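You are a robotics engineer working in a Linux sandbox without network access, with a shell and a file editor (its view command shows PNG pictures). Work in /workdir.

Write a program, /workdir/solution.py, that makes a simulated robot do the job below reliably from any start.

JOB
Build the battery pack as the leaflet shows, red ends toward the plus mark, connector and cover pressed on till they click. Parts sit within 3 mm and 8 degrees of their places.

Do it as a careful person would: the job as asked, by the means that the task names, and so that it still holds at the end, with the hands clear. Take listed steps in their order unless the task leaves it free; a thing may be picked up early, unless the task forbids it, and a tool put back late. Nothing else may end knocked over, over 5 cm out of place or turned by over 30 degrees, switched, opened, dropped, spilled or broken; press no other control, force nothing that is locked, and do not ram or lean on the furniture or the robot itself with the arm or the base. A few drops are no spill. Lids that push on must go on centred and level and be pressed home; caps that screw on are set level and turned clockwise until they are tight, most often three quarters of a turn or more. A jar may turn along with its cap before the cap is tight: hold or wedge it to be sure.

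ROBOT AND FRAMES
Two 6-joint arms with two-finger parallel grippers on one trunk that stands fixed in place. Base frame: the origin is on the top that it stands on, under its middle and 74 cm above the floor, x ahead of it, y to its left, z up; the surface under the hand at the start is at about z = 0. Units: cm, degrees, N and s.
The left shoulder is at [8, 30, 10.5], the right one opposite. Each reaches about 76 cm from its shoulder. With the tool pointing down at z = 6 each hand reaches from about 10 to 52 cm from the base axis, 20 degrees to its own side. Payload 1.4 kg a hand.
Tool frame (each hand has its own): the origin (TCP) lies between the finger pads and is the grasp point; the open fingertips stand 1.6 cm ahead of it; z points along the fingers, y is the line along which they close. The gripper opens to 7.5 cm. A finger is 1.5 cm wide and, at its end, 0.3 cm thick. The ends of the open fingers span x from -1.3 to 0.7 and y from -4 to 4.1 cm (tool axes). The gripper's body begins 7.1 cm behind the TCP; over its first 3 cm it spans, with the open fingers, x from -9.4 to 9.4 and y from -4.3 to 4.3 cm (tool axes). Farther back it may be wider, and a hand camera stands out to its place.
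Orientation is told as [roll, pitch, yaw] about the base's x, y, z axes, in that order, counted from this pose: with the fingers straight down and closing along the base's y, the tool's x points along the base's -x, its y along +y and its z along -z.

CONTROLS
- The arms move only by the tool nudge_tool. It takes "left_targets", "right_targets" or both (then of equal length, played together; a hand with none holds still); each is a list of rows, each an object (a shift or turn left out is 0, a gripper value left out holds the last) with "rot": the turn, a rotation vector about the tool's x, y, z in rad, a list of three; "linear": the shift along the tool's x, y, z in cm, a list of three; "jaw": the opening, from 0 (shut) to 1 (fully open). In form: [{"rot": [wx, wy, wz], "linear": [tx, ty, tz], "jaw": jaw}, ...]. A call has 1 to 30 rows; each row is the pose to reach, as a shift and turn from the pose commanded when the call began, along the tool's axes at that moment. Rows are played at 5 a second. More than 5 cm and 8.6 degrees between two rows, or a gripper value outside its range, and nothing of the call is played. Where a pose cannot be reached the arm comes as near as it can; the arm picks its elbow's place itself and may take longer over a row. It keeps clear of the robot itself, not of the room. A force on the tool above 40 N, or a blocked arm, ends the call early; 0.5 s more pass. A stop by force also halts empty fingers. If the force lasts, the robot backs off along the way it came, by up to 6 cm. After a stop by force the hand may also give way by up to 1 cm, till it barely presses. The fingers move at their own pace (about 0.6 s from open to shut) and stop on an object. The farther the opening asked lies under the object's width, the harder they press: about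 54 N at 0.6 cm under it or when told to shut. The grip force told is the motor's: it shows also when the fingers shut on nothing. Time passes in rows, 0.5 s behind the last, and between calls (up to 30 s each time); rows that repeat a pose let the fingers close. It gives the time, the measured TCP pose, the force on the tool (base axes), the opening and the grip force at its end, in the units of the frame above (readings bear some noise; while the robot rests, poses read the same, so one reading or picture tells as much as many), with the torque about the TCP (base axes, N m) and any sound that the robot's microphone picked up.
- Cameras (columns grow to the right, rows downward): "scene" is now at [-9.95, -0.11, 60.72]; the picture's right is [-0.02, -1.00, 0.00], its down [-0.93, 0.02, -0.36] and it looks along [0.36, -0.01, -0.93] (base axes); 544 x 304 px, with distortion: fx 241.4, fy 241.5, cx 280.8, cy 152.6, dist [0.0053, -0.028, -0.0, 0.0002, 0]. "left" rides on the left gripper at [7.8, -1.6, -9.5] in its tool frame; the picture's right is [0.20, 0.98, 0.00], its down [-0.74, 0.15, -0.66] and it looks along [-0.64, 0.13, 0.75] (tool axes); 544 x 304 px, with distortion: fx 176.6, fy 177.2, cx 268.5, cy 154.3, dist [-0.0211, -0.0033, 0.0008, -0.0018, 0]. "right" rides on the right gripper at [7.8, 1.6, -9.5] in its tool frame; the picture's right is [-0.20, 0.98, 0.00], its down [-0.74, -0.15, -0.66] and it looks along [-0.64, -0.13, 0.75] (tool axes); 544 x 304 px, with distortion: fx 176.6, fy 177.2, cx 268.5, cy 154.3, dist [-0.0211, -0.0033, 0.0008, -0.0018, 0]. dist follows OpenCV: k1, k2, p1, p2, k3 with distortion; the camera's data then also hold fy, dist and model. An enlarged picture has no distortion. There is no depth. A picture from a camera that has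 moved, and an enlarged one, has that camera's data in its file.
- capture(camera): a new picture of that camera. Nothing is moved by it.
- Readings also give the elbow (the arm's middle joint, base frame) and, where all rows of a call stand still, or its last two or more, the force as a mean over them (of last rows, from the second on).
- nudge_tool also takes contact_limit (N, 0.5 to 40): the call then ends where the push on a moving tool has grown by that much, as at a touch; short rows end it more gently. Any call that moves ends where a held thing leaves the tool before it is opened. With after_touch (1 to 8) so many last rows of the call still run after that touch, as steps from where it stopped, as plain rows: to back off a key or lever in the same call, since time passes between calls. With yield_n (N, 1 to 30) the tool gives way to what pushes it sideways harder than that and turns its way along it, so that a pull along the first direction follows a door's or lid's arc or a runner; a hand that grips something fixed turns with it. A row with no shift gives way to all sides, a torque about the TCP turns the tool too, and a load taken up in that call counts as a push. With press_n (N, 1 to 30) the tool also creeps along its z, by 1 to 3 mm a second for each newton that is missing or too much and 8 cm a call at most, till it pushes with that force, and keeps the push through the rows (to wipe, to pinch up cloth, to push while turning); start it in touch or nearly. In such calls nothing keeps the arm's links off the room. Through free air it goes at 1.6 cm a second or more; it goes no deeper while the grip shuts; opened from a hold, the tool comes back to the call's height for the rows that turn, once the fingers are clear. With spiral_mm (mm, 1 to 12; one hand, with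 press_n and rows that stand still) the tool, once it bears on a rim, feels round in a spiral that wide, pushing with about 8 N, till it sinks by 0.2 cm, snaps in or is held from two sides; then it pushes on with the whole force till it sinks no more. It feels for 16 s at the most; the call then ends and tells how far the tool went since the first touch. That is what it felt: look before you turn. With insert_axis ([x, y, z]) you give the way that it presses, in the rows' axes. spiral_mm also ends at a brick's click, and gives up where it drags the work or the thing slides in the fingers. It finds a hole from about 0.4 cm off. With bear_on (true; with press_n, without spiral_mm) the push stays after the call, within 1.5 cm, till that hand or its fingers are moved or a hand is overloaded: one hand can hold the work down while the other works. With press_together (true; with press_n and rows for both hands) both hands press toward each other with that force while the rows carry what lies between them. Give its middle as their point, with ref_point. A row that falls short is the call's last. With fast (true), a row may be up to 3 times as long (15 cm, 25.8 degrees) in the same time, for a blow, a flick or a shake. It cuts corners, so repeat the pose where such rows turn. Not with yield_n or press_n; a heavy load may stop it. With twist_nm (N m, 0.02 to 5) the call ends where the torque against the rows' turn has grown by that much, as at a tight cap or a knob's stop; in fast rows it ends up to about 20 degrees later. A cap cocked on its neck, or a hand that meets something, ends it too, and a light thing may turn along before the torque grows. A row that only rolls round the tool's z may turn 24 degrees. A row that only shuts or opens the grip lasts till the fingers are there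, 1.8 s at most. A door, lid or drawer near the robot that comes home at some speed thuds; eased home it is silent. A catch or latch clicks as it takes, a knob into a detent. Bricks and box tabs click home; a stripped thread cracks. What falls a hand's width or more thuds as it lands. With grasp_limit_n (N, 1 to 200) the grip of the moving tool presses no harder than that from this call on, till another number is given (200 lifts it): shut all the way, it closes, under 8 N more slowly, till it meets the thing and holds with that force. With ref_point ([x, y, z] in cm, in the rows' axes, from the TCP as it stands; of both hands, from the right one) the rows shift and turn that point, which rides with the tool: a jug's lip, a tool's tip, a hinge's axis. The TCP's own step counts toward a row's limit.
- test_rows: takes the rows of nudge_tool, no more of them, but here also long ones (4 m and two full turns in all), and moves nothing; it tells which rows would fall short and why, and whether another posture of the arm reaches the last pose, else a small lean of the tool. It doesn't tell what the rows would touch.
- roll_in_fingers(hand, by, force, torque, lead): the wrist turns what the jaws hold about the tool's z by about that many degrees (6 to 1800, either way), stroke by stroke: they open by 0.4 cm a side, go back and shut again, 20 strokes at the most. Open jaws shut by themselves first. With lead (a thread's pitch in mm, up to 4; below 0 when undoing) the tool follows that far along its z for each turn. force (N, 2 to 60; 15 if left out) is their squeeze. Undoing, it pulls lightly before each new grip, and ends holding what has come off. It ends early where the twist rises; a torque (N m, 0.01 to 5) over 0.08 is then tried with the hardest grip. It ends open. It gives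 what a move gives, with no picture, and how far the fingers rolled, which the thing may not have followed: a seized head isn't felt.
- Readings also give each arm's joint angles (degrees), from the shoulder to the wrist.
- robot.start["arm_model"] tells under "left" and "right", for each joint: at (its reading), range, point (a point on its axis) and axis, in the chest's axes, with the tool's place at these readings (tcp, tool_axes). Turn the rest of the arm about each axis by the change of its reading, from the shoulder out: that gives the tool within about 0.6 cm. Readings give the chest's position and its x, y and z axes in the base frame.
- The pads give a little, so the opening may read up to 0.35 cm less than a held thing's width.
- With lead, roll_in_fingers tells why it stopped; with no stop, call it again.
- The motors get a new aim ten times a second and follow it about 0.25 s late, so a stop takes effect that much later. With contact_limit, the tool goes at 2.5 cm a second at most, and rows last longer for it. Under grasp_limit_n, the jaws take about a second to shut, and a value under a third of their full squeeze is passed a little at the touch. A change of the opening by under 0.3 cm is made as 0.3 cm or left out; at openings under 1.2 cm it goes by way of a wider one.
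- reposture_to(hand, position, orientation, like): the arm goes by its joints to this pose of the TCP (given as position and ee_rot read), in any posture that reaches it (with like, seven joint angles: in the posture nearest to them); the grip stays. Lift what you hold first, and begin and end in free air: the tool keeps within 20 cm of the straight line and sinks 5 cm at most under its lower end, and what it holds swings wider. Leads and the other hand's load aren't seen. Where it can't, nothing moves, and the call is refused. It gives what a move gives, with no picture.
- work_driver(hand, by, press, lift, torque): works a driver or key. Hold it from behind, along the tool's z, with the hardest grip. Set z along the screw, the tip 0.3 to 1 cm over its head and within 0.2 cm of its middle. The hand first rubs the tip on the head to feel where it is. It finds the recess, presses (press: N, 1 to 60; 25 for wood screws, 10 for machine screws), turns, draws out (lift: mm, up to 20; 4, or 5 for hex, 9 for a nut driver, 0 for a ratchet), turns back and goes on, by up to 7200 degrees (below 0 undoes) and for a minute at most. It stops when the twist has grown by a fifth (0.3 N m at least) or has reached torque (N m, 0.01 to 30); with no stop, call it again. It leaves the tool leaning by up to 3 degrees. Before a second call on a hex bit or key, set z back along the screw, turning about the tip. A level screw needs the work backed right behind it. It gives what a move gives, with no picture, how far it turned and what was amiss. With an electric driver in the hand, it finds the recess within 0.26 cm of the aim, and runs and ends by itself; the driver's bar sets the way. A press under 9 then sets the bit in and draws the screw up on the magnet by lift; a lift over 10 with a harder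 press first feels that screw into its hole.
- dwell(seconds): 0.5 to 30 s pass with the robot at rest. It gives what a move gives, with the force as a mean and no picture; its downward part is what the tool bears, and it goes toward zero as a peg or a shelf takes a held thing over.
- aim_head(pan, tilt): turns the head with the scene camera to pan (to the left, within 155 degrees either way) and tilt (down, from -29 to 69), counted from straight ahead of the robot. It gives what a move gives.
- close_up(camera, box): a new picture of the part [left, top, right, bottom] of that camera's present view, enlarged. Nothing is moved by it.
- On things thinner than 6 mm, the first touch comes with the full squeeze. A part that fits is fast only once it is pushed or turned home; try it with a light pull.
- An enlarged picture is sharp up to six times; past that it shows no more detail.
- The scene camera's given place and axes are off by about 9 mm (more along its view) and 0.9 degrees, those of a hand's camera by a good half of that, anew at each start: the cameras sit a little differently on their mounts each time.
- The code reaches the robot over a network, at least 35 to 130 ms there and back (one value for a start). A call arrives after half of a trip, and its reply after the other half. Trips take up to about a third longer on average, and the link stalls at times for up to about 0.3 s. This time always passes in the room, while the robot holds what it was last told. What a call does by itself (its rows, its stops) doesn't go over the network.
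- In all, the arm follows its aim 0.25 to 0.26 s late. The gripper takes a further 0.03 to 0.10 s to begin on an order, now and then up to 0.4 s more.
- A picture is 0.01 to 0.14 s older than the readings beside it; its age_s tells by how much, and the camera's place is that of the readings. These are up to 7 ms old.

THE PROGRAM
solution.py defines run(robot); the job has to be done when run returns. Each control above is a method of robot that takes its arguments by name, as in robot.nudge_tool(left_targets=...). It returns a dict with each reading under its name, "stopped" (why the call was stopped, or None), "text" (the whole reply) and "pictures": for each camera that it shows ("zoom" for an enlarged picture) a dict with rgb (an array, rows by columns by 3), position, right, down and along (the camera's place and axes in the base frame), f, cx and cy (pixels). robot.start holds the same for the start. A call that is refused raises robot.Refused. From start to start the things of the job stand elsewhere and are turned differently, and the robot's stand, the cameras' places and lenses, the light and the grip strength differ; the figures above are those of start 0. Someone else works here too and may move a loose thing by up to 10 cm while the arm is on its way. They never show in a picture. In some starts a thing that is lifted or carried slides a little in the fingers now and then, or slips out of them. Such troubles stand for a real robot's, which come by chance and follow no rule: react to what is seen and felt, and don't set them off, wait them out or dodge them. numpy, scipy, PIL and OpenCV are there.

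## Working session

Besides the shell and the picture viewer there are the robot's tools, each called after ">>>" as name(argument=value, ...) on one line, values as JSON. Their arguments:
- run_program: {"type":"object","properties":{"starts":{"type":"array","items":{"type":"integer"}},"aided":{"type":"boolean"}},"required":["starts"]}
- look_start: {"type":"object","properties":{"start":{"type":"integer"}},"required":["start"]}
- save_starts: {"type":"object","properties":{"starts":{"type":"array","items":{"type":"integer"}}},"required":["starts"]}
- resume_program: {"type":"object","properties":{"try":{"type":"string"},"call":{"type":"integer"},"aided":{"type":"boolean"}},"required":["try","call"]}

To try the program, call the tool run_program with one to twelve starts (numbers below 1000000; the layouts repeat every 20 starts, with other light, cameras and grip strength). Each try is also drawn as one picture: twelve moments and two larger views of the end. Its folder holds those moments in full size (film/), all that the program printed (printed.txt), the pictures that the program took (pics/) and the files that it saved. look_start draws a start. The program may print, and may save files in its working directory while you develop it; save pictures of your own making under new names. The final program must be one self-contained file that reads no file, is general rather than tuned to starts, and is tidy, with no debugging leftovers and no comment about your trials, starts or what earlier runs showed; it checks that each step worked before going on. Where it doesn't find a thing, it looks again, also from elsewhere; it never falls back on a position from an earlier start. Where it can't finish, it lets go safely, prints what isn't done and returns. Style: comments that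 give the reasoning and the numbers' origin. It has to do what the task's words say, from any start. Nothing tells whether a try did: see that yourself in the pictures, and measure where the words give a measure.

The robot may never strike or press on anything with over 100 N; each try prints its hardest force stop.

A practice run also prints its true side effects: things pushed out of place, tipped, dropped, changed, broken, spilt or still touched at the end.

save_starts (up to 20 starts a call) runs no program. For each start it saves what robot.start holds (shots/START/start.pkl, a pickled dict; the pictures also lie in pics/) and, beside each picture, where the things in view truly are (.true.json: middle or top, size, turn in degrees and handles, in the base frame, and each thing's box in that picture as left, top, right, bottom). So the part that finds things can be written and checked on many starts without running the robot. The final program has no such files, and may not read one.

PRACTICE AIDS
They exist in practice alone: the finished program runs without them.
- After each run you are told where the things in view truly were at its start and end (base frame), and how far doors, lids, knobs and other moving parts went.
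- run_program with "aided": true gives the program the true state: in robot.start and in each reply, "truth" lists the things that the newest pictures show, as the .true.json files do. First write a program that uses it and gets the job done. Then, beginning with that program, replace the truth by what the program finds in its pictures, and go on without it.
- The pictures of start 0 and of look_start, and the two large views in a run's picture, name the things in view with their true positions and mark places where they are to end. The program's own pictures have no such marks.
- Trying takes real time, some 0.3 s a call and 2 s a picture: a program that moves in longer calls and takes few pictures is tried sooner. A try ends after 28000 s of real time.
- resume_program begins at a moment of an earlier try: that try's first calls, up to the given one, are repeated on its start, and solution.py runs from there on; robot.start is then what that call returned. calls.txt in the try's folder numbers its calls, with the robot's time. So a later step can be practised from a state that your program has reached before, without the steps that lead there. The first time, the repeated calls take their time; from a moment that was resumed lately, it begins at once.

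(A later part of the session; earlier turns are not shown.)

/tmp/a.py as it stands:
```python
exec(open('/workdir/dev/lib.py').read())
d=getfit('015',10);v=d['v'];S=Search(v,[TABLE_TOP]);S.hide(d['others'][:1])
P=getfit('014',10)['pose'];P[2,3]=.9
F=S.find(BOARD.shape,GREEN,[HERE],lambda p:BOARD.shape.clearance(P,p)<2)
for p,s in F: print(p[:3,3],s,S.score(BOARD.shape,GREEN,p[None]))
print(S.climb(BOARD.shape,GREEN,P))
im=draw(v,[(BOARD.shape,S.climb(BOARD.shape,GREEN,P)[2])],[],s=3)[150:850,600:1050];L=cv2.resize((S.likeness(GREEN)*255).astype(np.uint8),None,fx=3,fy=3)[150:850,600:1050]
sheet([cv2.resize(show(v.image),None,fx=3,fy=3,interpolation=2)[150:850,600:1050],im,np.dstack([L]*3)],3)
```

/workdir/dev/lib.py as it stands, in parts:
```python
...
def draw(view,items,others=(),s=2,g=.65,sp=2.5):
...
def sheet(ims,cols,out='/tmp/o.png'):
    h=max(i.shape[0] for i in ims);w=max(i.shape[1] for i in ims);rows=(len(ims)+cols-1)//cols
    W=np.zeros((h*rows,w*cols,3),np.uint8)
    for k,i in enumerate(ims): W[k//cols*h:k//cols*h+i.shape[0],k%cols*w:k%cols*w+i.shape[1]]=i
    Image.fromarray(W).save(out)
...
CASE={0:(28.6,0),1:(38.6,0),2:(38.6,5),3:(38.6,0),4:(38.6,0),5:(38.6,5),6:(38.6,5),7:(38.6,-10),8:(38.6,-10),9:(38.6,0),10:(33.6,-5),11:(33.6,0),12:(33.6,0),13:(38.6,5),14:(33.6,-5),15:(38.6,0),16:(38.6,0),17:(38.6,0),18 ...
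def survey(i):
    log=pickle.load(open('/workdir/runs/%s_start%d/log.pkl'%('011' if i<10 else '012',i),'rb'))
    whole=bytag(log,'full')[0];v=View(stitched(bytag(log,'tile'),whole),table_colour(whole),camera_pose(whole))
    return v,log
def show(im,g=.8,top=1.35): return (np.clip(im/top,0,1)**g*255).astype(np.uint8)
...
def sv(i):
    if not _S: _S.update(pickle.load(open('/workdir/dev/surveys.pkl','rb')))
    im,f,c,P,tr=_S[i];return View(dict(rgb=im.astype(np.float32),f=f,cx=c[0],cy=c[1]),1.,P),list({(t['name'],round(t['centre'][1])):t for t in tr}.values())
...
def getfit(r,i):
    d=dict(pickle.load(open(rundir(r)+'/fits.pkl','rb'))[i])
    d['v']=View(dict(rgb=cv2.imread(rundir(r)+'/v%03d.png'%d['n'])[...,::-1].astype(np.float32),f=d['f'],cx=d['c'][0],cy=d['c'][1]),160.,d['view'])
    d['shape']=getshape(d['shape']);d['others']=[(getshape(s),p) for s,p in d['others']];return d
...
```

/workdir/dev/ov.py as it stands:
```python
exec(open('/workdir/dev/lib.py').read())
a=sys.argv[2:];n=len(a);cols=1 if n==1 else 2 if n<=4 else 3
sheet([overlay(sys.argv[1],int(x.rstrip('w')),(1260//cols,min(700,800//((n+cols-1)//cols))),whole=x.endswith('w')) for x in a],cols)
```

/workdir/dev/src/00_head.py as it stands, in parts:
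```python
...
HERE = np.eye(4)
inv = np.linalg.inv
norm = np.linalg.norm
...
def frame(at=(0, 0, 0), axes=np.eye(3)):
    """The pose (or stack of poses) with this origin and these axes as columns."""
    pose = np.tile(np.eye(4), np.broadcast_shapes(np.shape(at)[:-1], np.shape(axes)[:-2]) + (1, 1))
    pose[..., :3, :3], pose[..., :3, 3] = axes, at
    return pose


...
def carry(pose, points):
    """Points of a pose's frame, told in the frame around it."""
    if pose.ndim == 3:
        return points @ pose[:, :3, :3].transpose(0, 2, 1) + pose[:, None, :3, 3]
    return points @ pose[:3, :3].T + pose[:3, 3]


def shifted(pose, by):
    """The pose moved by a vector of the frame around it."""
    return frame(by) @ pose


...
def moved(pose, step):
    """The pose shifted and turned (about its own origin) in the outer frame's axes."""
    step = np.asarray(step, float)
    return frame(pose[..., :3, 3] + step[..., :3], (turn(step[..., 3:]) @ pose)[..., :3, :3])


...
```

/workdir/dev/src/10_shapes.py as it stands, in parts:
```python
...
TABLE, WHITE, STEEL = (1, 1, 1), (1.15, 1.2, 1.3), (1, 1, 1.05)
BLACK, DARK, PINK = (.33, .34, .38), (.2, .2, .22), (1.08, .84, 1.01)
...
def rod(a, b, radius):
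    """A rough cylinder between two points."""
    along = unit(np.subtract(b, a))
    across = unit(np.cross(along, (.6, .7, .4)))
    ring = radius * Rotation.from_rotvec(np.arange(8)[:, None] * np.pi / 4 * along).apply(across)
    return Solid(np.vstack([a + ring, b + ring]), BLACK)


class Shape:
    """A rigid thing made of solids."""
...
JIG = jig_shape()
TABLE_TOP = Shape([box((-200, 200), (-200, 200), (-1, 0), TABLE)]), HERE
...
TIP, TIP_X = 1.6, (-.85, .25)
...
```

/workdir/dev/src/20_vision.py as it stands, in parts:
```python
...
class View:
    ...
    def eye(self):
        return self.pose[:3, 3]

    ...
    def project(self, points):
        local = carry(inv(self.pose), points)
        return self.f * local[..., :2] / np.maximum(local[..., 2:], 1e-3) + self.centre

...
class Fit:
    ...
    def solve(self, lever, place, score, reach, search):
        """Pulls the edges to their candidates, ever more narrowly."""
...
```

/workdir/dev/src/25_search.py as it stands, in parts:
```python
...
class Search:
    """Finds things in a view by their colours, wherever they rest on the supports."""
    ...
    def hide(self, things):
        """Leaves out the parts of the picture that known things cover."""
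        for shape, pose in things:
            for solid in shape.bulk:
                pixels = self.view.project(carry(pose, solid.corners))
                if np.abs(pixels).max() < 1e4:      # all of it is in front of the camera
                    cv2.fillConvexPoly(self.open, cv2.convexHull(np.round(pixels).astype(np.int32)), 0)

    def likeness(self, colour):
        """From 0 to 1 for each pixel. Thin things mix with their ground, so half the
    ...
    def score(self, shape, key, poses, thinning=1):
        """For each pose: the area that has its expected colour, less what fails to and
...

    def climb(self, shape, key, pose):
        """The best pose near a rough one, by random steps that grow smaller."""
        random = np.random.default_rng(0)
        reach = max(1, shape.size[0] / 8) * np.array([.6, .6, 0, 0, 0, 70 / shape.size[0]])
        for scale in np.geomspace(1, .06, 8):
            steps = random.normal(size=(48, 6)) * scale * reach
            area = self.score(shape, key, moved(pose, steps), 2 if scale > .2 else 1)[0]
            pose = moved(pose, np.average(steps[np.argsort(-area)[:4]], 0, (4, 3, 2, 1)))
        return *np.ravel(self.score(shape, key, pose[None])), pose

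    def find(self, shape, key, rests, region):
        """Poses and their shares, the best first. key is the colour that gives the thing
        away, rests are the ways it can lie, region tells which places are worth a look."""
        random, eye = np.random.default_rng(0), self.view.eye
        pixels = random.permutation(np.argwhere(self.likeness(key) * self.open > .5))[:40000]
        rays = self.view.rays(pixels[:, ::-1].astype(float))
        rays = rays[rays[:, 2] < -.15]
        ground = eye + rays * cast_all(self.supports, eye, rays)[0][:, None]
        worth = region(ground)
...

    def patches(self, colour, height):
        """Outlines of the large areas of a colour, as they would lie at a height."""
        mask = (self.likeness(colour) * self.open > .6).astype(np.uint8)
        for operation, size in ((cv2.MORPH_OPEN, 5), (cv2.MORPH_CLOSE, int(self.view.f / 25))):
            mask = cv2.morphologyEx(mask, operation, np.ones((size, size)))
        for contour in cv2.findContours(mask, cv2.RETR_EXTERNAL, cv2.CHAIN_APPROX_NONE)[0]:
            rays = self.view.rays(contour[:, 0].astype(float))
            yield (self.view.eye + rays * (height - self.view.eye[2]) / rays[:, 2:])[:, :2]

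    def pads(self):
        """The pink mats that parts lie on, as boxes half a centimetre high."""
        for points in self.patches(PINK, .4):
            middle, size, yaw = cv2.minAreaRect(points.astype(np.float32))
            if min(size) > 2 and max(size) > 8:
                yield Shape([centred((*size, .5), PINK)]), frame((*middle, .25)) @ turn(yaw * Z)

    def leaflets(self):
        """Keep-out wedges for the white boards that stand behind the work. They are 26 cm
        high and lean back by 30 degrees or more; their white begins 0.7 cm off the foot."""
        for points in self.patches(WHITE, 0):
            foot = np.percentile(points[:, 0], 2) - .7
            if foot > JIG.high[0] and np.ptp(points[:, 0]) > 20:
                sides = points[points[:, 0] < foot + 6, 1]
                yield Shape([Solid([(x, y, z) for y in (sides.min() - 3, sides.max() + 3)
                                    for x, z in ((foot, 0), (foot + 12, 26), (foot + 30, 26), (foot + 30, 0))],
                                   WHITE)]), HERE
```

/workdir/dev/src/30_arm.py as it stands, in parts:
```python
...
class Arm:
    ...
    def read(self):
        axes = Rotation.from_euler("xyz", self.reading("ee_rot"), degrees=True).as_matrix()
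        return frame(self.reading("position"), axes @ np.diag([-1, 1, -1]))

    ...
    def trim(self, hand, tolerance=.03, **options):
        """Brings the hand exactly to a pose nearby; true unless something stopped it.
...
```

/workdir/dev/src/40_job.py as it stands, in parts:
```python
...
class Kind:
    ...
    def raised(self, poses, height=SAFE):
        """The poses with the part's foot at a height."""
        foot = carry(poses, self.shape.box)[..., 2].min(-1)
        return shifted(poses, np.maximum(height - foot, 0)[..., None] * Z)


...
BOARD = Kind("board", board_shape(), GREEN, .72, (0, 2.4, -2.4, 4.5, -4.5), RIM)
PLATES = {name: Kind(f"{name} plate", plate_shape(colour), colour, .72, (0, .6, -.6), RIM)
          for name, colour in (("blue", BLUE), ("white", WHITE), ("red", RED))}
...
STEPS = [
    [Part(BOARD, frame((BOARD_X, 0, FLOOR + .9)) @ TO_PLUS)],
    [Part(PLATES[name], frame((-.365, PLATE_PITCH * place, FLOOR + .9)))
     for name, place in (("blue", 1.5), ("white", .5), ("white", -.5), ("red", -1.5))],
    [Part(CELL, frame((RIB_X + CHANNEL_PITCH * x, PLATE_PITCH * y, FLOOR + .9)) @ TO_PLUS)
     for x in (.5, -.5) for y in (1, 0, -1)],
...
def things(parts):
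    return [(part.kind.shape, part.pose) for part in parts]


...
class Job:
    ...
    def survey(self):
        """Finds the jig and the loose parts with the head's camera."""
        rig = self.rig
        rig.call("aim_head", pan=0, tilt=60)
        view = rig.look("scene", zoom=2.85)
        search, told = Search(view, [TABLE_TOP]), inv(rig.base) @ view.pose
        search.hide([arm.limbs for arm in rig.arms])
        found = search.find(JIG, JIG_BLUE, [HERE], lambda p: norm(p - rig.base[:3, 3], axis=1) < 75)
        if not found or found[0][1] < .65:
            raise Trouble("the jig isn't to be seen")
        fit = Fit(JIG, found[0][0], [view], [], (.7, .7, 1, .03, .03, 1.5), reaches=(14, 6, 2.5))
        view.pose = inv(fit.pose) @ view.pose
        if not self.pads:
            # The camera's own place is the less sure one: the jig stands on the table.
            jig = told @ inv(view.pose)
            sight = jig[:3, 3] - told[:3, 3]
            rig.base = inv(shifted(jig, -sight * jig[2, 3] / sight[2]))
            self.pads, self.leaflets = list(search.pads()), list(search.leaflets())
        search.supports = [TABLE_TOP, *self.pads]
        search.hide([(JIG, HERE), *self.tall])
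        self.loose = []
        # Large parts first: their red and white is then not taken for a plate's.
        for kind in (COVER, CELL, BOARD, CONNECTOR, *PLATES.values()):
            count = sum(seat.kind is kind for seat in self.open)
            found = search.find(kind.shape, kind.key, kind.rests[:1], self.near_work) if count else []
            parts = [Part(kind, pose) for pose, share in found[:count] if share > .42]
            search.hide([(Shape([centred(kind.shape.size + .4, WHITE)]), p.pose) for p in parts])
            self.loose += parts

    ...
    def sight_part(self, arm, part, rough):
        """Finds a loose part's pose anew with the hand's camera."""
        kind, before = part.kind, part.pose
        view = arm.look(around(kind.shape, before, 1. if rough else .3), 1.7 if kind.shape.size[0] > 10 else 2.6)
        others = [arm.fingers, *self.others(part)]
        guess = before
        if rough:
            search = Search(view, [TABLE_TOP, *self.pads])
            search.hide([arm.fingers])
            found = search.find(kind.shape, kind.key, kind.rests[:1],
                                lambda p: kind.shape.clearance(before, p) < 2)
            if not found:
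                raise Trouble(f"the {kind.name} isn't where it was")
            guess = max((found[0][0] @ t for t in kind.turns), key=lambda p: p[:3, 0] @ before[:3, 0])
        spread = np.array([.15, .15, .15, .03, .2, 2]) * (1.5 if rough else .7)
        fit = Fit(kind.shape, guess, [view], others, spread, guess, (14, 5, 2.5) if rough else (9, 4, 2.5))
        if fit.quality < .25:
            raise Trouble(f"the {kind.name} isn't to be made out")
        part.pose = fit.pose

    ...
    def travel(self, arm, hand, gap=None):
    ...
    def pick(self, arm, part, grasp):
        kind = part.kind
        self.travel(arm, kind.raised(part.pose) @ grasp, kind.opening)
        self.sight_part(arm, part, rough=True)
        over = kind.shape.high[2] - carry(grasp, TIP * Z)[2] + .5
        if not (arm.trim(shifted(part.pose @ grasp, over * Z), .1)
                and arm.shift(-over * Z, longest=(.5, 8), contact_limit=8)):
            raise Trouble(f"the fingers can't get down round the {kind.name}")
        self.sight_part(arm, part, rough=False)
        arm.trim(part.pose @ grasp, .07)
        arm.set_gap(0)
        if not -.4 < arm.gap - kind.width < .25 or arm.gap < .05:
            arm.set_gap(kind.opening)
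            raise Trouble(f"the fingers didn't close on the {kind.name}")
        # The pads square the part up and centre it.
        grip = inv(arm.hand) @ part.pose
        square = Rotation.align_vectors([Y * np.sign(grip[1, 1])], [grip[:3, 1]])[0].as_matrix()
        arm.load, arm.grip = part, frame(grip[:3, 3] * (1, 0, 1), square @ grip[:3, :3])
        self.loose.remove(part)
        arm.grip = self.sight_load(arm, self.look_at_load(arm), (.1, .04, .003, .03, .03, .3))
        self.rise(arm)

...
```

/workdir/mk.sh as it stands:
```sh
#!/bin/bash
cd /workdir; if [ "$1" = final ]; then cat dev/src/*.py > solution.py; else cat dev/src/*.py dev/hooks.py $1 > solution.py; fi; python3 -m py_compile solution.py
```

View /tmp/o.png

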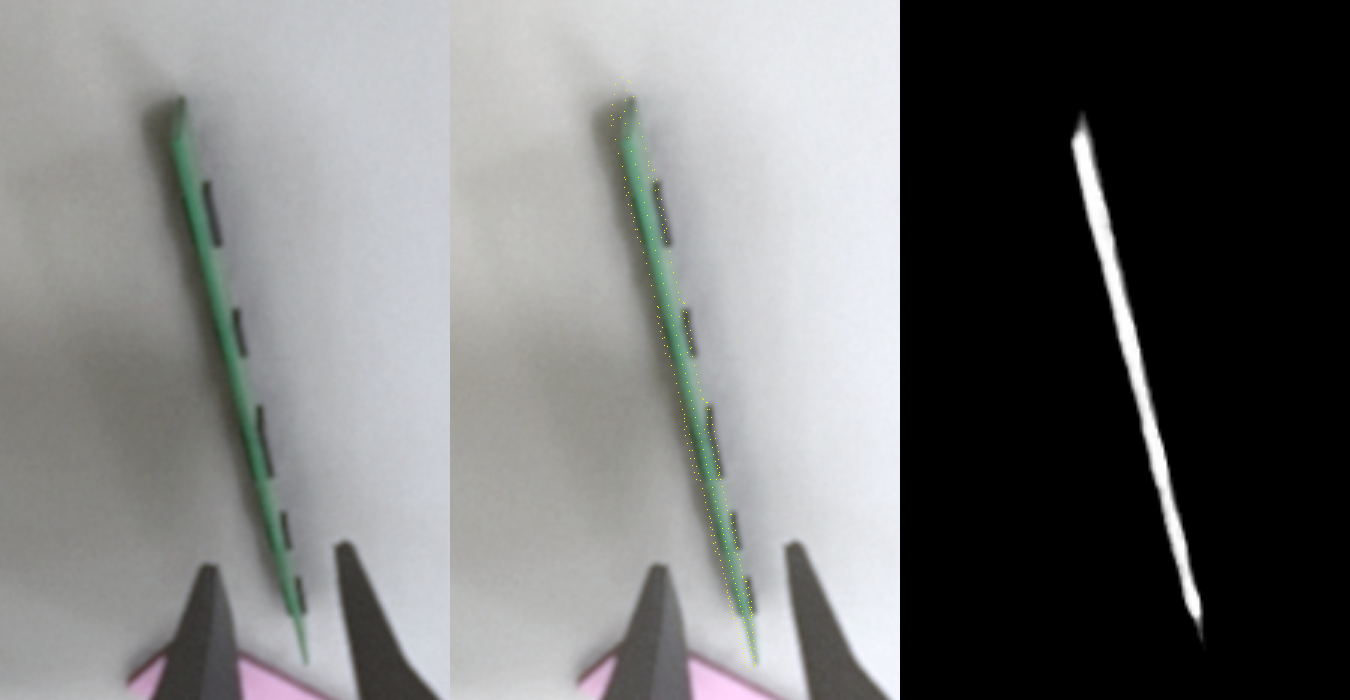

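```bash
cd /workdir/dev; python3 - <<'E'
p='src/25_search.py';s=open(p).read()
a=s.index('    def climb');b=s.index('    def find')
s=s[:a]+'''    def climb(self, shape, key, pose):
        """The best pose near a rough one, by random steps that take after the best ones."""
        random, free = np.random.default_rng(0), np.eye(6)[[0, 1, 5]]
        length = shape.size[0]
        scatter = np.diag([.2 + length / 8, .2 + min(shape.size[1:]) / 8, 60 / length]) ** 2
        axes = frame(axes=np.c_[pose[:3, 0], np.cross(Z, pose[:3, 0]), Z])
        free[:, :3] = free[:, :3] @ axes[:3, :3].T
        for thinning in (3,) * 7 + (1,) * 3:
            steps = random.multivariate_normal(np.zeros(3), scatter, 48)
            best = steps[np.argsort(-self.score(shape, key, moved(pose, steps @ free), thinning)[0])[:8]]
            pose, scatter = moved(pose, best.mean(0) @ free), .3 * scatter + .7 * best.T @ best / len(best)
        return *np.ravel(self.score(shape, key, pose[None])), pose

'''+s[b:]
open(p,'w').write(s)
E
cat t6.py; python3 /tmp/a.py
```

```text
exec(open('/workdir/dev/lib.py').read())
I=np.eye(4);tab=[(TABLE_TOP,I)];flat=turn(90*X)
K={'cover':(cover_shape(),RED,[I],1),'cell':(cell_shape(),TEAL,[I],6),'board':(board_shape(),GREEN,[I,flat],1),'connector':(connector_shape(),YELLOW,[I,flat],1),
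 'red':(plate_shape(RED),RED,[I,flat],1),'blue':(plate_shape(BLUE),BLUE,[I,flat],1),'white':(plate_shape(WHITE),WHITE,[I,flat],2)}
CS={}
for i in map(int,sys.argv[1:]):
    v,tr=sv(i);t0=time.time();S=Search(v,tab);C0=v.pose
    js=S.find(JIG,JIG_BLUE,[I],lambda p:norm(p-[30,0,0],axis=1)<40)
    J=js[0][0];C=inv(J)@v.pose;v.pose=C
    f=Fit(JIG,I,[v],tab,[.7,.7,.9,.03,.03,1.5],reaches=(14,6,2.5));v.pose=inv(f.pose)@C
    L=[i,'jig','%.2f'%js[0][1],(J[:2,3]-CASE[i]).round(1),between(I,J)[5].round(1),'q %.2f'%f.quality,f.step.round(1)]
    CS[i]=v.pose
    pads=list(S.pads());S.supports=tab+pads
    B=v.pose@inv(C0);S.hide([(JIG,I),(Shape([box((14.6,40),(-19,19),(0,26),WHITE)]),I),(Shape([rod([7,s*32,10],[9,s*36,36],6) for s in(1,-1)]+[rod([9,s*36,36],[18,s*55,36],6) for s in(1,-1)]),B)])
    for k,(sh,key,rests,n) in K.items():
        r=S.find(sh,key,rests,lambda p:(norm(p,axis=1)<46)&(p[:,0]<17)&(p[:,0]+CASE[i][0]>-5));o=[]
        for p,s in r[:n+1]:
            c=[t for t in tr if k in t['name']];d=[np.array(t['centre'])-p[:3,3]-[*CASE[i],0] for t in c]
            d=min(d,key=norm) if d else np.full(3,9)
            o.append('%.2f%s(%s)'%(s,'F' if p[2,2]<.5 else '','%.1f'%norm(d) if norm(d)<3 else 'x%d,%d'%tuple(p[:2,3])))
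        S.hide([(Shape([centred(sh.size+.4,WHITE)]),p) for p,s in r[:n]])
        L+=[k[:3],*(o if n<6 else o[5:])]
    print(*L,'%.1fs'%(time.time()-t0))
pickle.dump(CS,open('/tmp/cs%s.pkl'%sys.argv[1],'wb'))
[  2.461 -25.968   0.9  ] 0.5402193881324321 (array([0.781]), array([0.54]))
(np.float64(0.7710446570746811), np.float64(0.5409055880829361), array([[ -0.624,   0.781,   0.001,   2.366],
       [ -0.781,  -0.624,   0.003, -26.052],
       [  0.003,   0.001,   1.   ,   0.903],
       [  0.   ,   0.   ,   0.   ,   1.   ]]))
```

```bash
cd /workdir/dev; cat > t7.py <<'E'
exec(open('/workdir/dev/lib.py').read())
class FA:
    def __init__(s,rig,k): s.rig,s.k=rig,k
    @property
    def limbs(s): return Shape([rod(np.array([7,s.k*32,10]),np.array([9,s.k*36,36]),6),rod(np.array([9,s.k*36,36]),np.array([18,s.k*55,36]),6)]),s.rig.base
class FR:
    def __init__(s,v): s.v=v;s.base=HERE;s.arms=[FA(s,1),FA(s,-1)]
    def call(s,*a,**k): pass
    def look(s,*a,**k): return s.v
def job(i):
    v,tr=sv(i);import builtins
    g=globals();R=g['Rig'];g['Rig']=lambda r:FR(v);j=Job(None);g['Rig']=R;j.survey();return j,tr
if __name__=='__main__':
  for i in map(int,sys.argv[1:]):
    t0=time.time();j,tr=job(i);L=[i,len(j.loose),len(j.leaflets)]
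    for p in j.loose:
        c=[t for t in tr if all(w in t['name'] for w in p.kind.name.split())];d=[np.array(t['centre'])-p.pose[:3,3]-[CASE[i][0]-.3,CASE[i][1],0] for t in c]
        k=np.argmin([norm(x) for x in d]) if d else None
        e=norm(d[k]) if d else 9
        if e>.45 or p.kind in(BOARD,): L.append('%s %.1f'%(p.kind.name[:4],e))
    print(*L,'%.1fs'%(time.time()-t0))
E
export OMP_NUM_THREADS=1; python3 t7.py 0 1 2 3 4 5 6 7 8 9 > /tmp/r1 2>&1 & OMP_NUM_THREADS=1 python3 t7.py 10 11 12 13 14 15 16 17 18 19 > /tmp/r2 2>&1; wait; cat /tmp/r1 /tmp/r2
```

```text
0 13 2 cell 0.7 boar 0.2 whit 40.3 whit 39.6 5.8s
1 13 2 cell 0.7 boar 0.1 conn 0.5 whit 41.2 whit 41.5 8.5s
2 13 2 cell 0.7 boar 0.1 whit 39.8 whit 40.4 8.7s
3 12 2 whit 27.8 whit 28.1 8.5s
4 13 2 cell 0.6 boar 0.1 6.4s
5 13 2 cell 0.8 cell 0.7 boar 0.3 6.7s
6 12 2 cell 0.7 cell 0.8 5.7s
7 13 3 cell 0.7 boar 0.2 5.3s
8 13 2 cell 0.6 boar 0.2 6.2s
9 13 2 cell 0.8 cell 0.8 boar 0.2 6.2s
10 13 2 cell 0.7 boar 0.2 6.6s
11 13 2 boar 0.1 4.4s
12 13 3 cell 0.7 cell 0.7 boar 0.2 whit 32.2 whit 37.4 5.3s
13 13 2 cell 0.6 boar 0.1 whit 27.9 whit 39.9 7.3s
14 13 3 boar 0.2 5.1s
15 13 2 cell 0.7 boar 0.9 whit 28.2 whit 39.6 6.3s
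16 13 2 cell 0.7 cell 0.7 boar 0.2 7.4s
17 13 2 cell 0.6 cell 0.7 boar 0.2 whit 30.9 whit 40.7 7.4s
18 13 2 cell 0.7 cell 0.8 boar 0.3 5.0s
19 13 2 cell 0.7 boar 0.3 5.2s
```

```bash
cd /workdir/dev; cat > /tmp/a.py <<'E'
__name__='x';exec(open('/workdir/dev/t7.py').read())
ims=[]
for i in (0,3,13,17):
    j,tr=job(i);v=j.rig.v;S=Search(v,[TABLE_TOP,*j.pads]);S.hide([(JIG,HERE),*j.tall,*[a.limbs for a in j.rig.arms]]+things(p for p in j.loose if p.kind is not PLATES['white']))
    F=S.find(PLATES['white'].shape,WHITE,[HERE],j.near_work);print(i,[(p[:2,3].round().tolist(),round(s,2)) for p,s in F[:8]])
    im=show(v.image)*(.5+.5*S.open[...,None]);im=im.astype(np.uint8).copy()
    for p,s in F[:6]: cv2.circle(im,tuple(v.project(p[:3,3]).astype(int).tolist()),25,(255,0,0),2)
    ims.append(cv2.resize(im,(640,360),interpolation=cv2.INTER_AREA))
sheet(ims,2)
E
python3 /tmp/a.py
```

```text
0 [([28.0, -17.0], np.float64(1.0)), ([27.0, -18.0], np.float64(0.99)), ([28.0, -3.0], np.float64(0.99)), ([37.0, -15.0], np.float64(0.98)), ([27.0, -5.0], np.float64(0.96)), ([27.0, -19.0], np.float64(0.95)), ([37.0, -18.0], np.float64(0.92)), ([19.0, -20.0], np.float64(0.92))]
3 [([15.0, -6.0], np.float64(1.0)), ([15.0, -10.0], np.float64(1.0)), ([28.0, -14.0], np.float64(1.0)), ([28.0, -21.0], np.float64(1.0)), ([16.0, -16.0], np.float64(1.0)), ([16.0, -14.0], np.float64(1.0)), ([28.0, -27.0], np.float64(1.0)), ([16.0, -21.0], np.float64(0.99))]
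13 [([15.0, -3.0], np.float64(1.0)), ([27.0, -3.0], np.float64(1.0)), ([28.0, -10.0], np.float64(1.0)), ([15.0, -8.0], np.float64(0.99)), ([28.0, -6.0], np.float64(0.96)), ([18.0, 24.0], np.float64(0.96)), ([27.0, -7.0], np.float64(0.94)), ([23.0, 26.0], np.float64(0.94))]
17 [([17.0, 3.0], np.float64(1.0)), ([27.0, -7.0], np.float64(1.0)), ([28.0, -14.0], np.float64(1.0)), ([39.0, -18.0], np.float64(0.98)), ([17.0, -2.0], np.float64(0.97)), ([28.0, -11.0], np.float64(0.97)), ([28.0, -20.0], np.float64(0.97)), ([18.0, -17.0], np.float64(0.94))]
```

View /tmp/o.png

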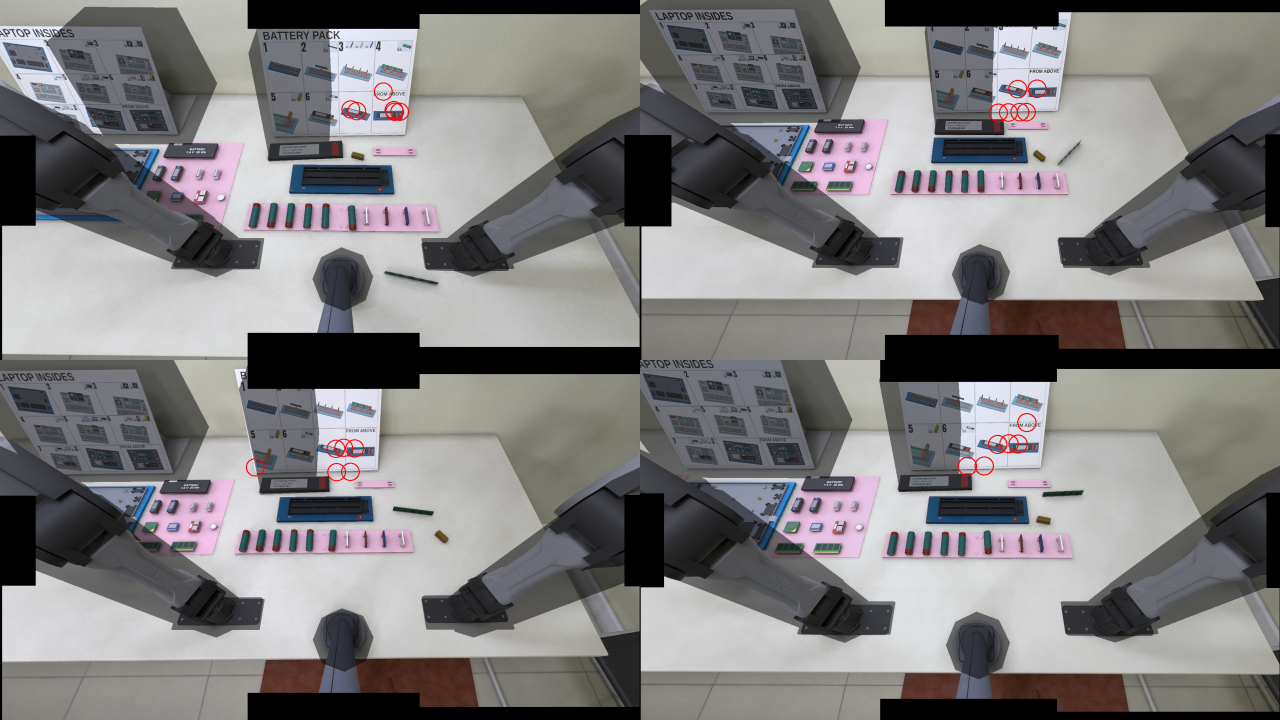

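```bash
cd /workdir/dev; cat > /tmp/a.py <<'E'
__name__='x';exec(open('/workdir/dev/t7.py').read())
ims=[]
for i in (0,3,13,17,7,12):
    v,tr=sv(i);S=Search(v,[TABLE_TOP])
    im=np.dstack([S.likeness(WHITE)*255,np.clip((S.bright-.7)*400,0,255),np.clip(norm(S.tint,axis=2)*2000,0,255)]).astype(np.uint8)
    ims.append(cv2.resize(im[:500,:1300],(640,246),interpolation=cv2.INTER_AREA))
sheet(ims,2)
E
python3 /tmp/a.py
```

```text
(no output)
```

View /tmp/o.png

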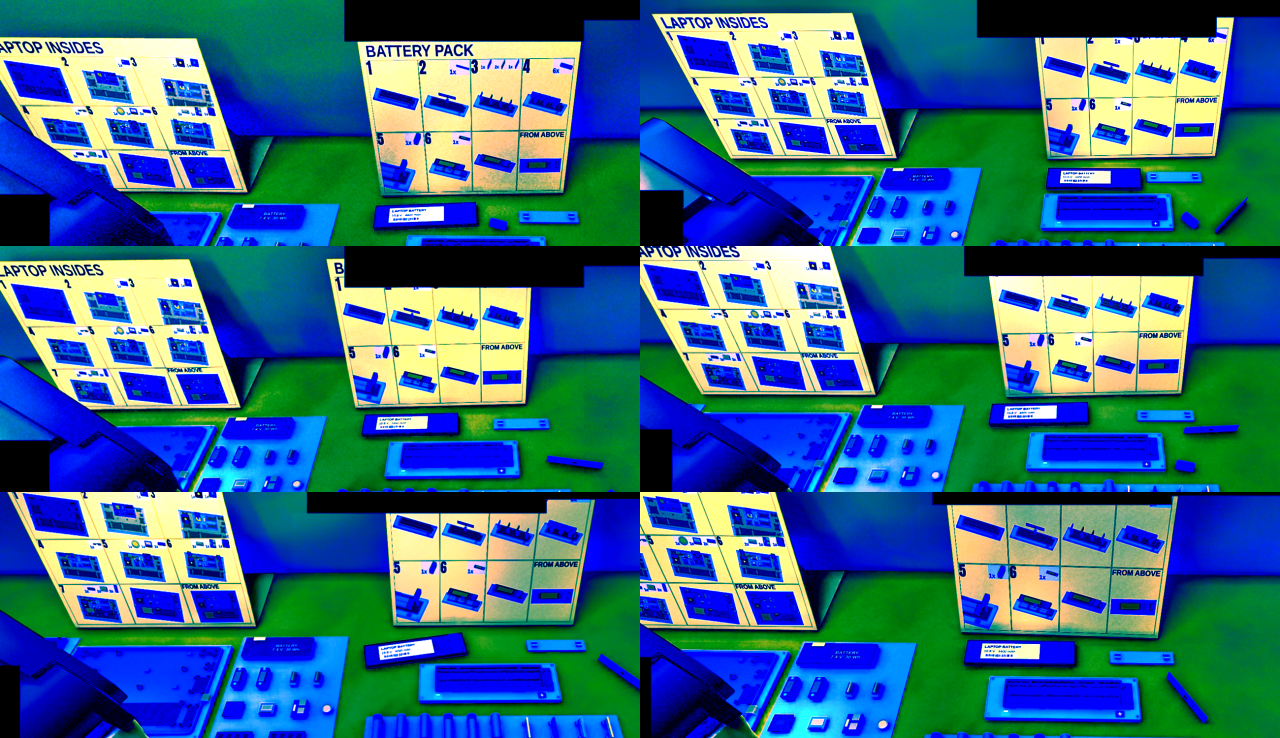

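```bash
cd /workdir/dev; python3 - <<'E'
p='src/25_search.py';s=open(p).read()
s=s.replace('''    def patches(self, colour, height):
        """Outlines of the large areas of a colour, as they would lie at a height."""
        mask = (self.likeness(colour) * self.open > .6).astype(np.uint8)
        for operation, size in ((cv2.MORPH_OPEN, 5), (cv2.MORPH_CLOSE, int(self.view.f / 25))):
''','''    def patches(self, colour, height, bridged):
        """Outlines of the large areas of a colour, as they would lie at a height."""
        mask = (self.likeness(colour) * self.open > .6).astype(np.uint8)
        bridged = int(bridged * self.view.f / norm(self.view.eye))
        for operation, size in ((cv2.MORPH_OPEN, 5), (cv2.MORPH_CLOSE, bridged)):
''')
s=s.replace("self.patches(PINK, .4)","self.patches(PINK, .4, 3)").replace("self.patches(WHITE, 0)","self.patches(WHITE, 0, 1)").replace("points[:, 0] < foot + 6, 1]","points[:, 0] < foot + 12, 1]")
open(p,'w').write(s)
p='src/40_job.py';s=open(p).read()
s=s.replace("if share > .42]","if share > .3]")
open(p,'w').write(s)
p='t7.py';s=open(p).read()
s=s.replace("L=[i,len(j.loose),len(j.leaflets)]","L=[i,len(j.loose),[np.r_[l[0].low[:2],l[0].high[1]].round().astype(int).tolist() for l in j.leaflets]]").replace("e>.45","e>.9")
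open(p,'w').write(s)
E
export OMP_NUM_THREADS=1; python3 t7.py 0 1 2 3 4 5 6 7 8 9 > /tmp/r1 2>&1 & OMP_NUM_THREADS=1 python3 t7.py 10 11 12 13 14 15 16 17 18 19 > /tmp/r2 2>&1; wait; cat /tmp/r1 /tmp/r2
```

```text
0 13 [[17, -25, 28], [17, 51, 106]] boar 0.1 5.7s
1 13 [[18, -20, 33], [18, 51, 111]] boar 0.1 7.7s
2 13 [[17, -26, 28], [17, 51, 112]] boar 0.1 whit 46.8 8.2s
3 13 [[16, -33, 20], [16, 50, 108]] boar 7.8 7.4s
4 13 [[17, -30, 23], [16, 51, 111]] boar 0.1 6.8s
5 13 [[16, -33, 20], [16, 51, 102]] boar 0.3 5.7s
6 13 [[16, -28, 25], [16, 50, 109]] boar 7.9 7.9s
7 13 [[20, -29, -16], [17, -8, 25], [17, 51, 109]] boar 0.2 7.8s
8 13 [[18, -28, 25], [16, 51, 108]] boar 0.2 6.6s
9 13 [[16, -35, 17], [16, 49, 101]] boar 0.2 5.4s
10 13 [[16, 51, 108], [16, -30, 23]] boar 0.2 5.5s
11 13 [[16, -27, 26], [16, 50, 103]] boar 0.1 4.9s
12 13 [[17, -26, -12], [17, -9, 28], [16, 51, 101]] boar 0.2 8.3s
13 13 [[16, 50, 108], [17, -22, 31]] boar 0.1 8.6s
14 13 [[20, -31, -16], [17, -9, 24], [17, 51, 111]] boar 0.2 8.6s
15 13 [[17, -27, 26], [16, 50, 108]] boar 0.1 8.2s
16 13 [[16, -28, 25], [16, 51, 111]] boar 0.3 9.6s
17 13 [[17, -26, 28], [17, 51, 110]] boar 0.2 7.2s
18 13 [[16, -18, 35], [16, 50, 93]] boar 0.3 5.3s
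19 13 [[17, -33, 20], [16, 51, 100]] boar 0.3 4.7s
```

```bash
cd /workdir/dev; python3 - <<'E'
p='src/40_job.py';s=open(p).read()
s=s.replace('''        self.travel(arm, kind.raised(part.pose) @ grasp, kind.opening)
        self.sight_part(arm, part, rough=True)
        over = kind.shape.high[2] - carry(grasp, TIP * Z)[2] + .5
        if not (arm.trim(''','''        # Thin parts are first looked at from 4 cm aside, where their faces show.
        aside = frame(np.sign(arm.mount[1, 3]) * max(4.4 - kind.width, 0) * Y)
        stands = kind.raised(part.pose) @ grasp @ np.array([aside, inv(aside), HERE])
        self.travel(arm, stands[np.argmax(arm.solve(stands)[2] > 1)], kind.opening)
        self.sight_part(arm, part, rough=True)
        over = kind.shape.high[2] - carry(grasp, TIP * Z)[2] + .5
        self.travel(arm, kind.raised(part.pose) @ grasp)
        if not (arm.trim(''')
s=s.replace("1.7 if kind.shape.size[0] > 10 else 2.6)","2 if kind.shape.size[0] > 10 else 2.6)")
open(p,'w').write(s)
E
cd ..; ./mk.sh
```

```text
(no output)
```

>>> run_program(starts=[11], aided=true)

```text
start 11: the program ran to its end; ended at 93 s after 62 calls; force stops 0; side effects: none; picture: runs/016_start11/film.png
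truly, at the start (base frame, cm): battery cell middle [20.9, 22.5, 1.5], turned 90.0 degrees; battery cell middle [20.9, 17.9, 1.5], turned 90.0 degrees; battery cell middle [20.9, 13.3, 1.5], turned 90.0 degrees; battery cell middle [20.9, 8.7, 1.5], turned 90.0 degrees; battery cell middle [20.9, 4.1, 1.5], turned 90.0 degrees; battery cell middle [20.9, -0.5, 1.5], turned 90.0 degrees; blue contact plate middle [20.9, -16.9, 1.4], turned -90.0 degrees; white contact plate middle [20.9, -6.5, 1.4], turned -90.0 degrees; white contact plate middle [20.9, -22.1, 1.4], turned -90.0 degrees; red contact plate middle [20.9, -11.7, 1.4], turned -90.0 degrees; protection board middle [36.1, -25.2, 0.9], turned -128.0 degrees; battery connector middle [27.6, -33.5, 0.8], turned -140.0 degrees; battery cover middle [42.9, 9.9, 0.6], turned -93.0 degrees; lid hinge middle [33.9, 36.0, 1.4], turned 0.0 degrees; lid hinge middle [33.9, 41.0, 1.4], turned 0.0 degrees; coin cell middle [26.4, 33.0, 1.0], turned -90.0 degrees
truly, at the end (base frame, cm): battery cell middle [20.9, 22.5, 1.5], turned 90.0 degrees; battery cell middle [20.9, 17.9, 1.5], turned 90.0 degrees; battery cell middle [20.9, 13.3, 1.5], turned 90.0 degrees; battery cell middle [20.9, 8.7, 1.5], turned 90.0 degrees; battery cell middle [20.9, 4.1, 1.5], turned 90.0 degrees; battery cell middle [20.9, -0.5, 1.5], turned 90.0 degrees; blue contact plate middle [20.9, -16.9, 1.4], turned -90.0 degrees; white contact plate middle [20.9, -6.5, 1.4], turned -90.0 degrees; white contact plate middle [20.9, -22.1, 1.4], turned -90.0 degrees; red contact plate middle [20.9, -11.7, 1.4], turned -90.0 degrees; protection board middle [35.6, 0.0, 2.1], turned -90.0 degrees; battery connector middle [27.6, -33.5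, 0.8], turned -140.0 degrees; battery cover middle [42.9, 9.9, 0.6], turned -93.0 degrees; coin cell middle [26.4, 33.0, 1.0], turned -90.0 degrees; port board middle [26.4, 38.5, 1.3], turned -90.0 degrees; lid hinge middle [33.9, 36.0, 1.4], turned 0.0 degrees
Traceback (most recent call last):
  File "solution.py", line 1402, in run
    try: _run(robot)
         ~~~~^^^^^^^
  File "solution.py", line 1356, in run
    Job(robot).build()
    ~~~~~~~~~~~~~~~~^^
  File "solution.py", line 1348, in build
    self.meet_jig(arm)
    ~~~~~~~~~~~~~^^^^^
  File "solution.py", line 1392, in g
    r=f(self,*a,**k)
  File "solution.py", line 1149, in meet_jig
    self.calibrate(arm)
    ~~~~~~~~~~~~~~^^^^^
  File "solution.py", line 1117, in calibrate
    raise Trouble("the fingers aren't to be made out")
<run_path>.Trouble: the fingers aren't to be made out
```

```bash
cd /workdir; sed -n '/pick right/,$p' runs/016_start11/notes.txt | grep -v '^  ' | cut -c1-150; python3 dev/ov.py 016 $(grep -o 'fit[0-9]* \(calibrate\|place\|sight_part\)' runs/016_start11/notes.txt | tail -5 | sed 's/fit\([0-9]*\).*/\1w/')
```

```text
[25] pick right board t=30
[28]    fit10 sight_part board q0.64 n202 [-0.19  0.24 -0.61  0.07  0.4  -0.15]
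[29]       trim [ 0.06  0.02 -3.79  0.21  0.08 -0.07]
[30]       trim [-0.02  0.01 -0.2   0.11  0.28 -0.06]
[31]       trim [ 0.02 -0.   -0.01 -0.27 -0.06 -0.01]
[34]    fit11 sight_part board q0.62 n245 [-0.05 -0.09  0.12  0.01 -0.16 -0.13]
[34]       trim [-0.11  0.13  0.08 -0.34  0.11 -0.03]
[35]       trim [-0.04  0.06  0.17 -0.3  -0.17 -0.15]
[36]       trim [ 0.01 -0.05  0.17  0.06 -0.2  -0.23]
[37]       trim [ 0.06 -0.03  0.14  0.07 -0.34  0.16]
[38]       trim [ 0.05 -0.01  0.06  0.05 -0.2   0.07]
[39]    gap 0 -> 0.41 60.5
[40]    fit12 sight_load board q0.51 n146 [-0.05  0.02  0.    0.01  0.    0.41]
[41] place right board t=41
[43]    fit13 sight_jig jig q0.82 n969 [ 0.07  0.33 -0.    0.09  0.01 -0.09]
[43]    fit14 sight_jig jig q0.82 n993 [-0. -0.  0.  0. -0. -0.]
[43]    fit15 sight_load board q0.46 n140 [-0.06  0.   -0.02  0.    0.81  0.02]
[43]    miss [0.01 0.32 2.16]
[43]       trim [ 0.    0.31 -2.15  0.06  0.19  0.04]
[44]       trim [-0.05  0.04 -0.09 -0.14 -0.01 -0.08]
[45]       trim [ 0.05  0.03  0.02 -0.04 -0.01 -0.08]
[46]       trim [ 0.03  0.05  0.06 -0.04 -0.11 -0.09]
[47]       trim [-0.03 -0.12  0.04  0.16 -0.01 -0.08]
[48]       trim [ 0.    0.04  0.31  0.36 -0.21  0.  ]
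[49]       trim [ 0.04  0.05  0.17  0.16 -0.01  0.02]
[50]       trim [ 0.1   0.06  0.12  0.26 -0.11  0.01]
[52]    fit16 sight_jig jig q0.77 n968 [-0.02  0.01  0.01  0.15  0.08 -0.01]
[52]    fit17 sight_jig jig q0.77 n995 [ 0.   -0.    0.   -0.01  0.01 -0.  ]
[52]    fit18 sight_load board q0.45 n133 [-0.05  0.   -0.02  0.    1.05  0.01]
[52]    miss [0.02 0.02 0.13]
[53]    ! nudge_tool stopped in row 5 (right hand): the force on the tool changed by as much as was asked; the commanded pose now lies on the row's li
[53] left 0.46 stopped in row 5 (right hand): the force on the tool changed by as much as was asked; the commanded pose now lies on the row's line, as
[54]    gap 1.05 -> 1.07 0.0
[56]    fit19 sight_jig jig q0.76 n1053 [-0.05  0.05 -0.02 -0.1  -0.08  0.07]
[56]    fit20 sight_jig jig q0.74 n1093 [-0.   -0.   -0.    0.01 -0.01 -0.  ]
[56]    fit21 place board q0.54 n184 [ 0.56 -0.16  0.93 -0.03 -5.3  -0.93]
[56] seated board [-0.16 -0.56  0.93 -5.3   0.03 -0.93]
[56] plan left blue plate [-12.28 -16.84   1.4 ] grasp [0.07 0.   1.88] [ 0.14  0.   -0.99] seat [-0.36 10.65  1.88]
[56] meet_jig left t=54
[56] park t=54
[59]    gap 7.0 -> 6.99 0.0
[60]    fit22 calibrate fingers q0.82 n173 [-0.43  1.13  0.47 -0.08  0.19 -0.3 ]
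[61]    gap 1.5 -> 1.52 0.1
[62]    fit23 calibrate fingers q0.43 n194 [-0.02 -0.02  0.   -0.05 -0.31  0.38]
[62] Traceback (most recent call last):
<run_path>.Trouble: the fingers aren't to be made out

[62] end t=61
```

View /tmp/o.png

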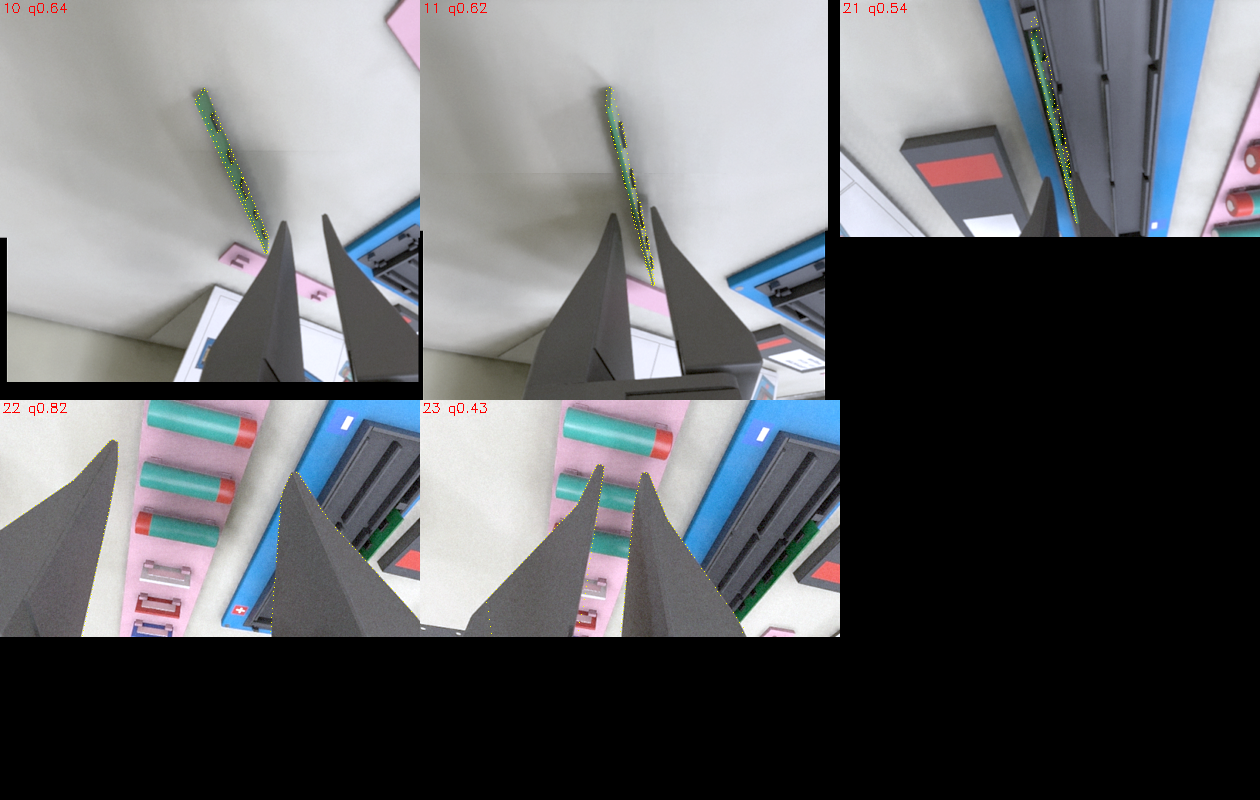

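```bash
cd /workdir; cat > /tmp/a.py <<'E'
exec(open('/workdir/dev/lib.py').read())
d=getfit('016',23);a=draw(d['v'],[(d['shape'],d['pose'])],d['others'],s=2,sp=2)[120:,150:950]
d=getfit('016',22);b=cv2.resize(show(d['v'].image[130:300,400:544],.6,1.),None,fx=3,fy=3,interpolation=2)
d=getfit('016',21);P=shifted(STEPS[0][0].pose,.2*Z);c=np.rot90(draw(d['v'],[(d['shape'],P)],d['others'],s=4,sp=2)[:,900:1400])
sheet([np.hstack([a[:490],b[:490]]),c],1)
E
python3 /tmp/a.py
```

```text
(no output)
```

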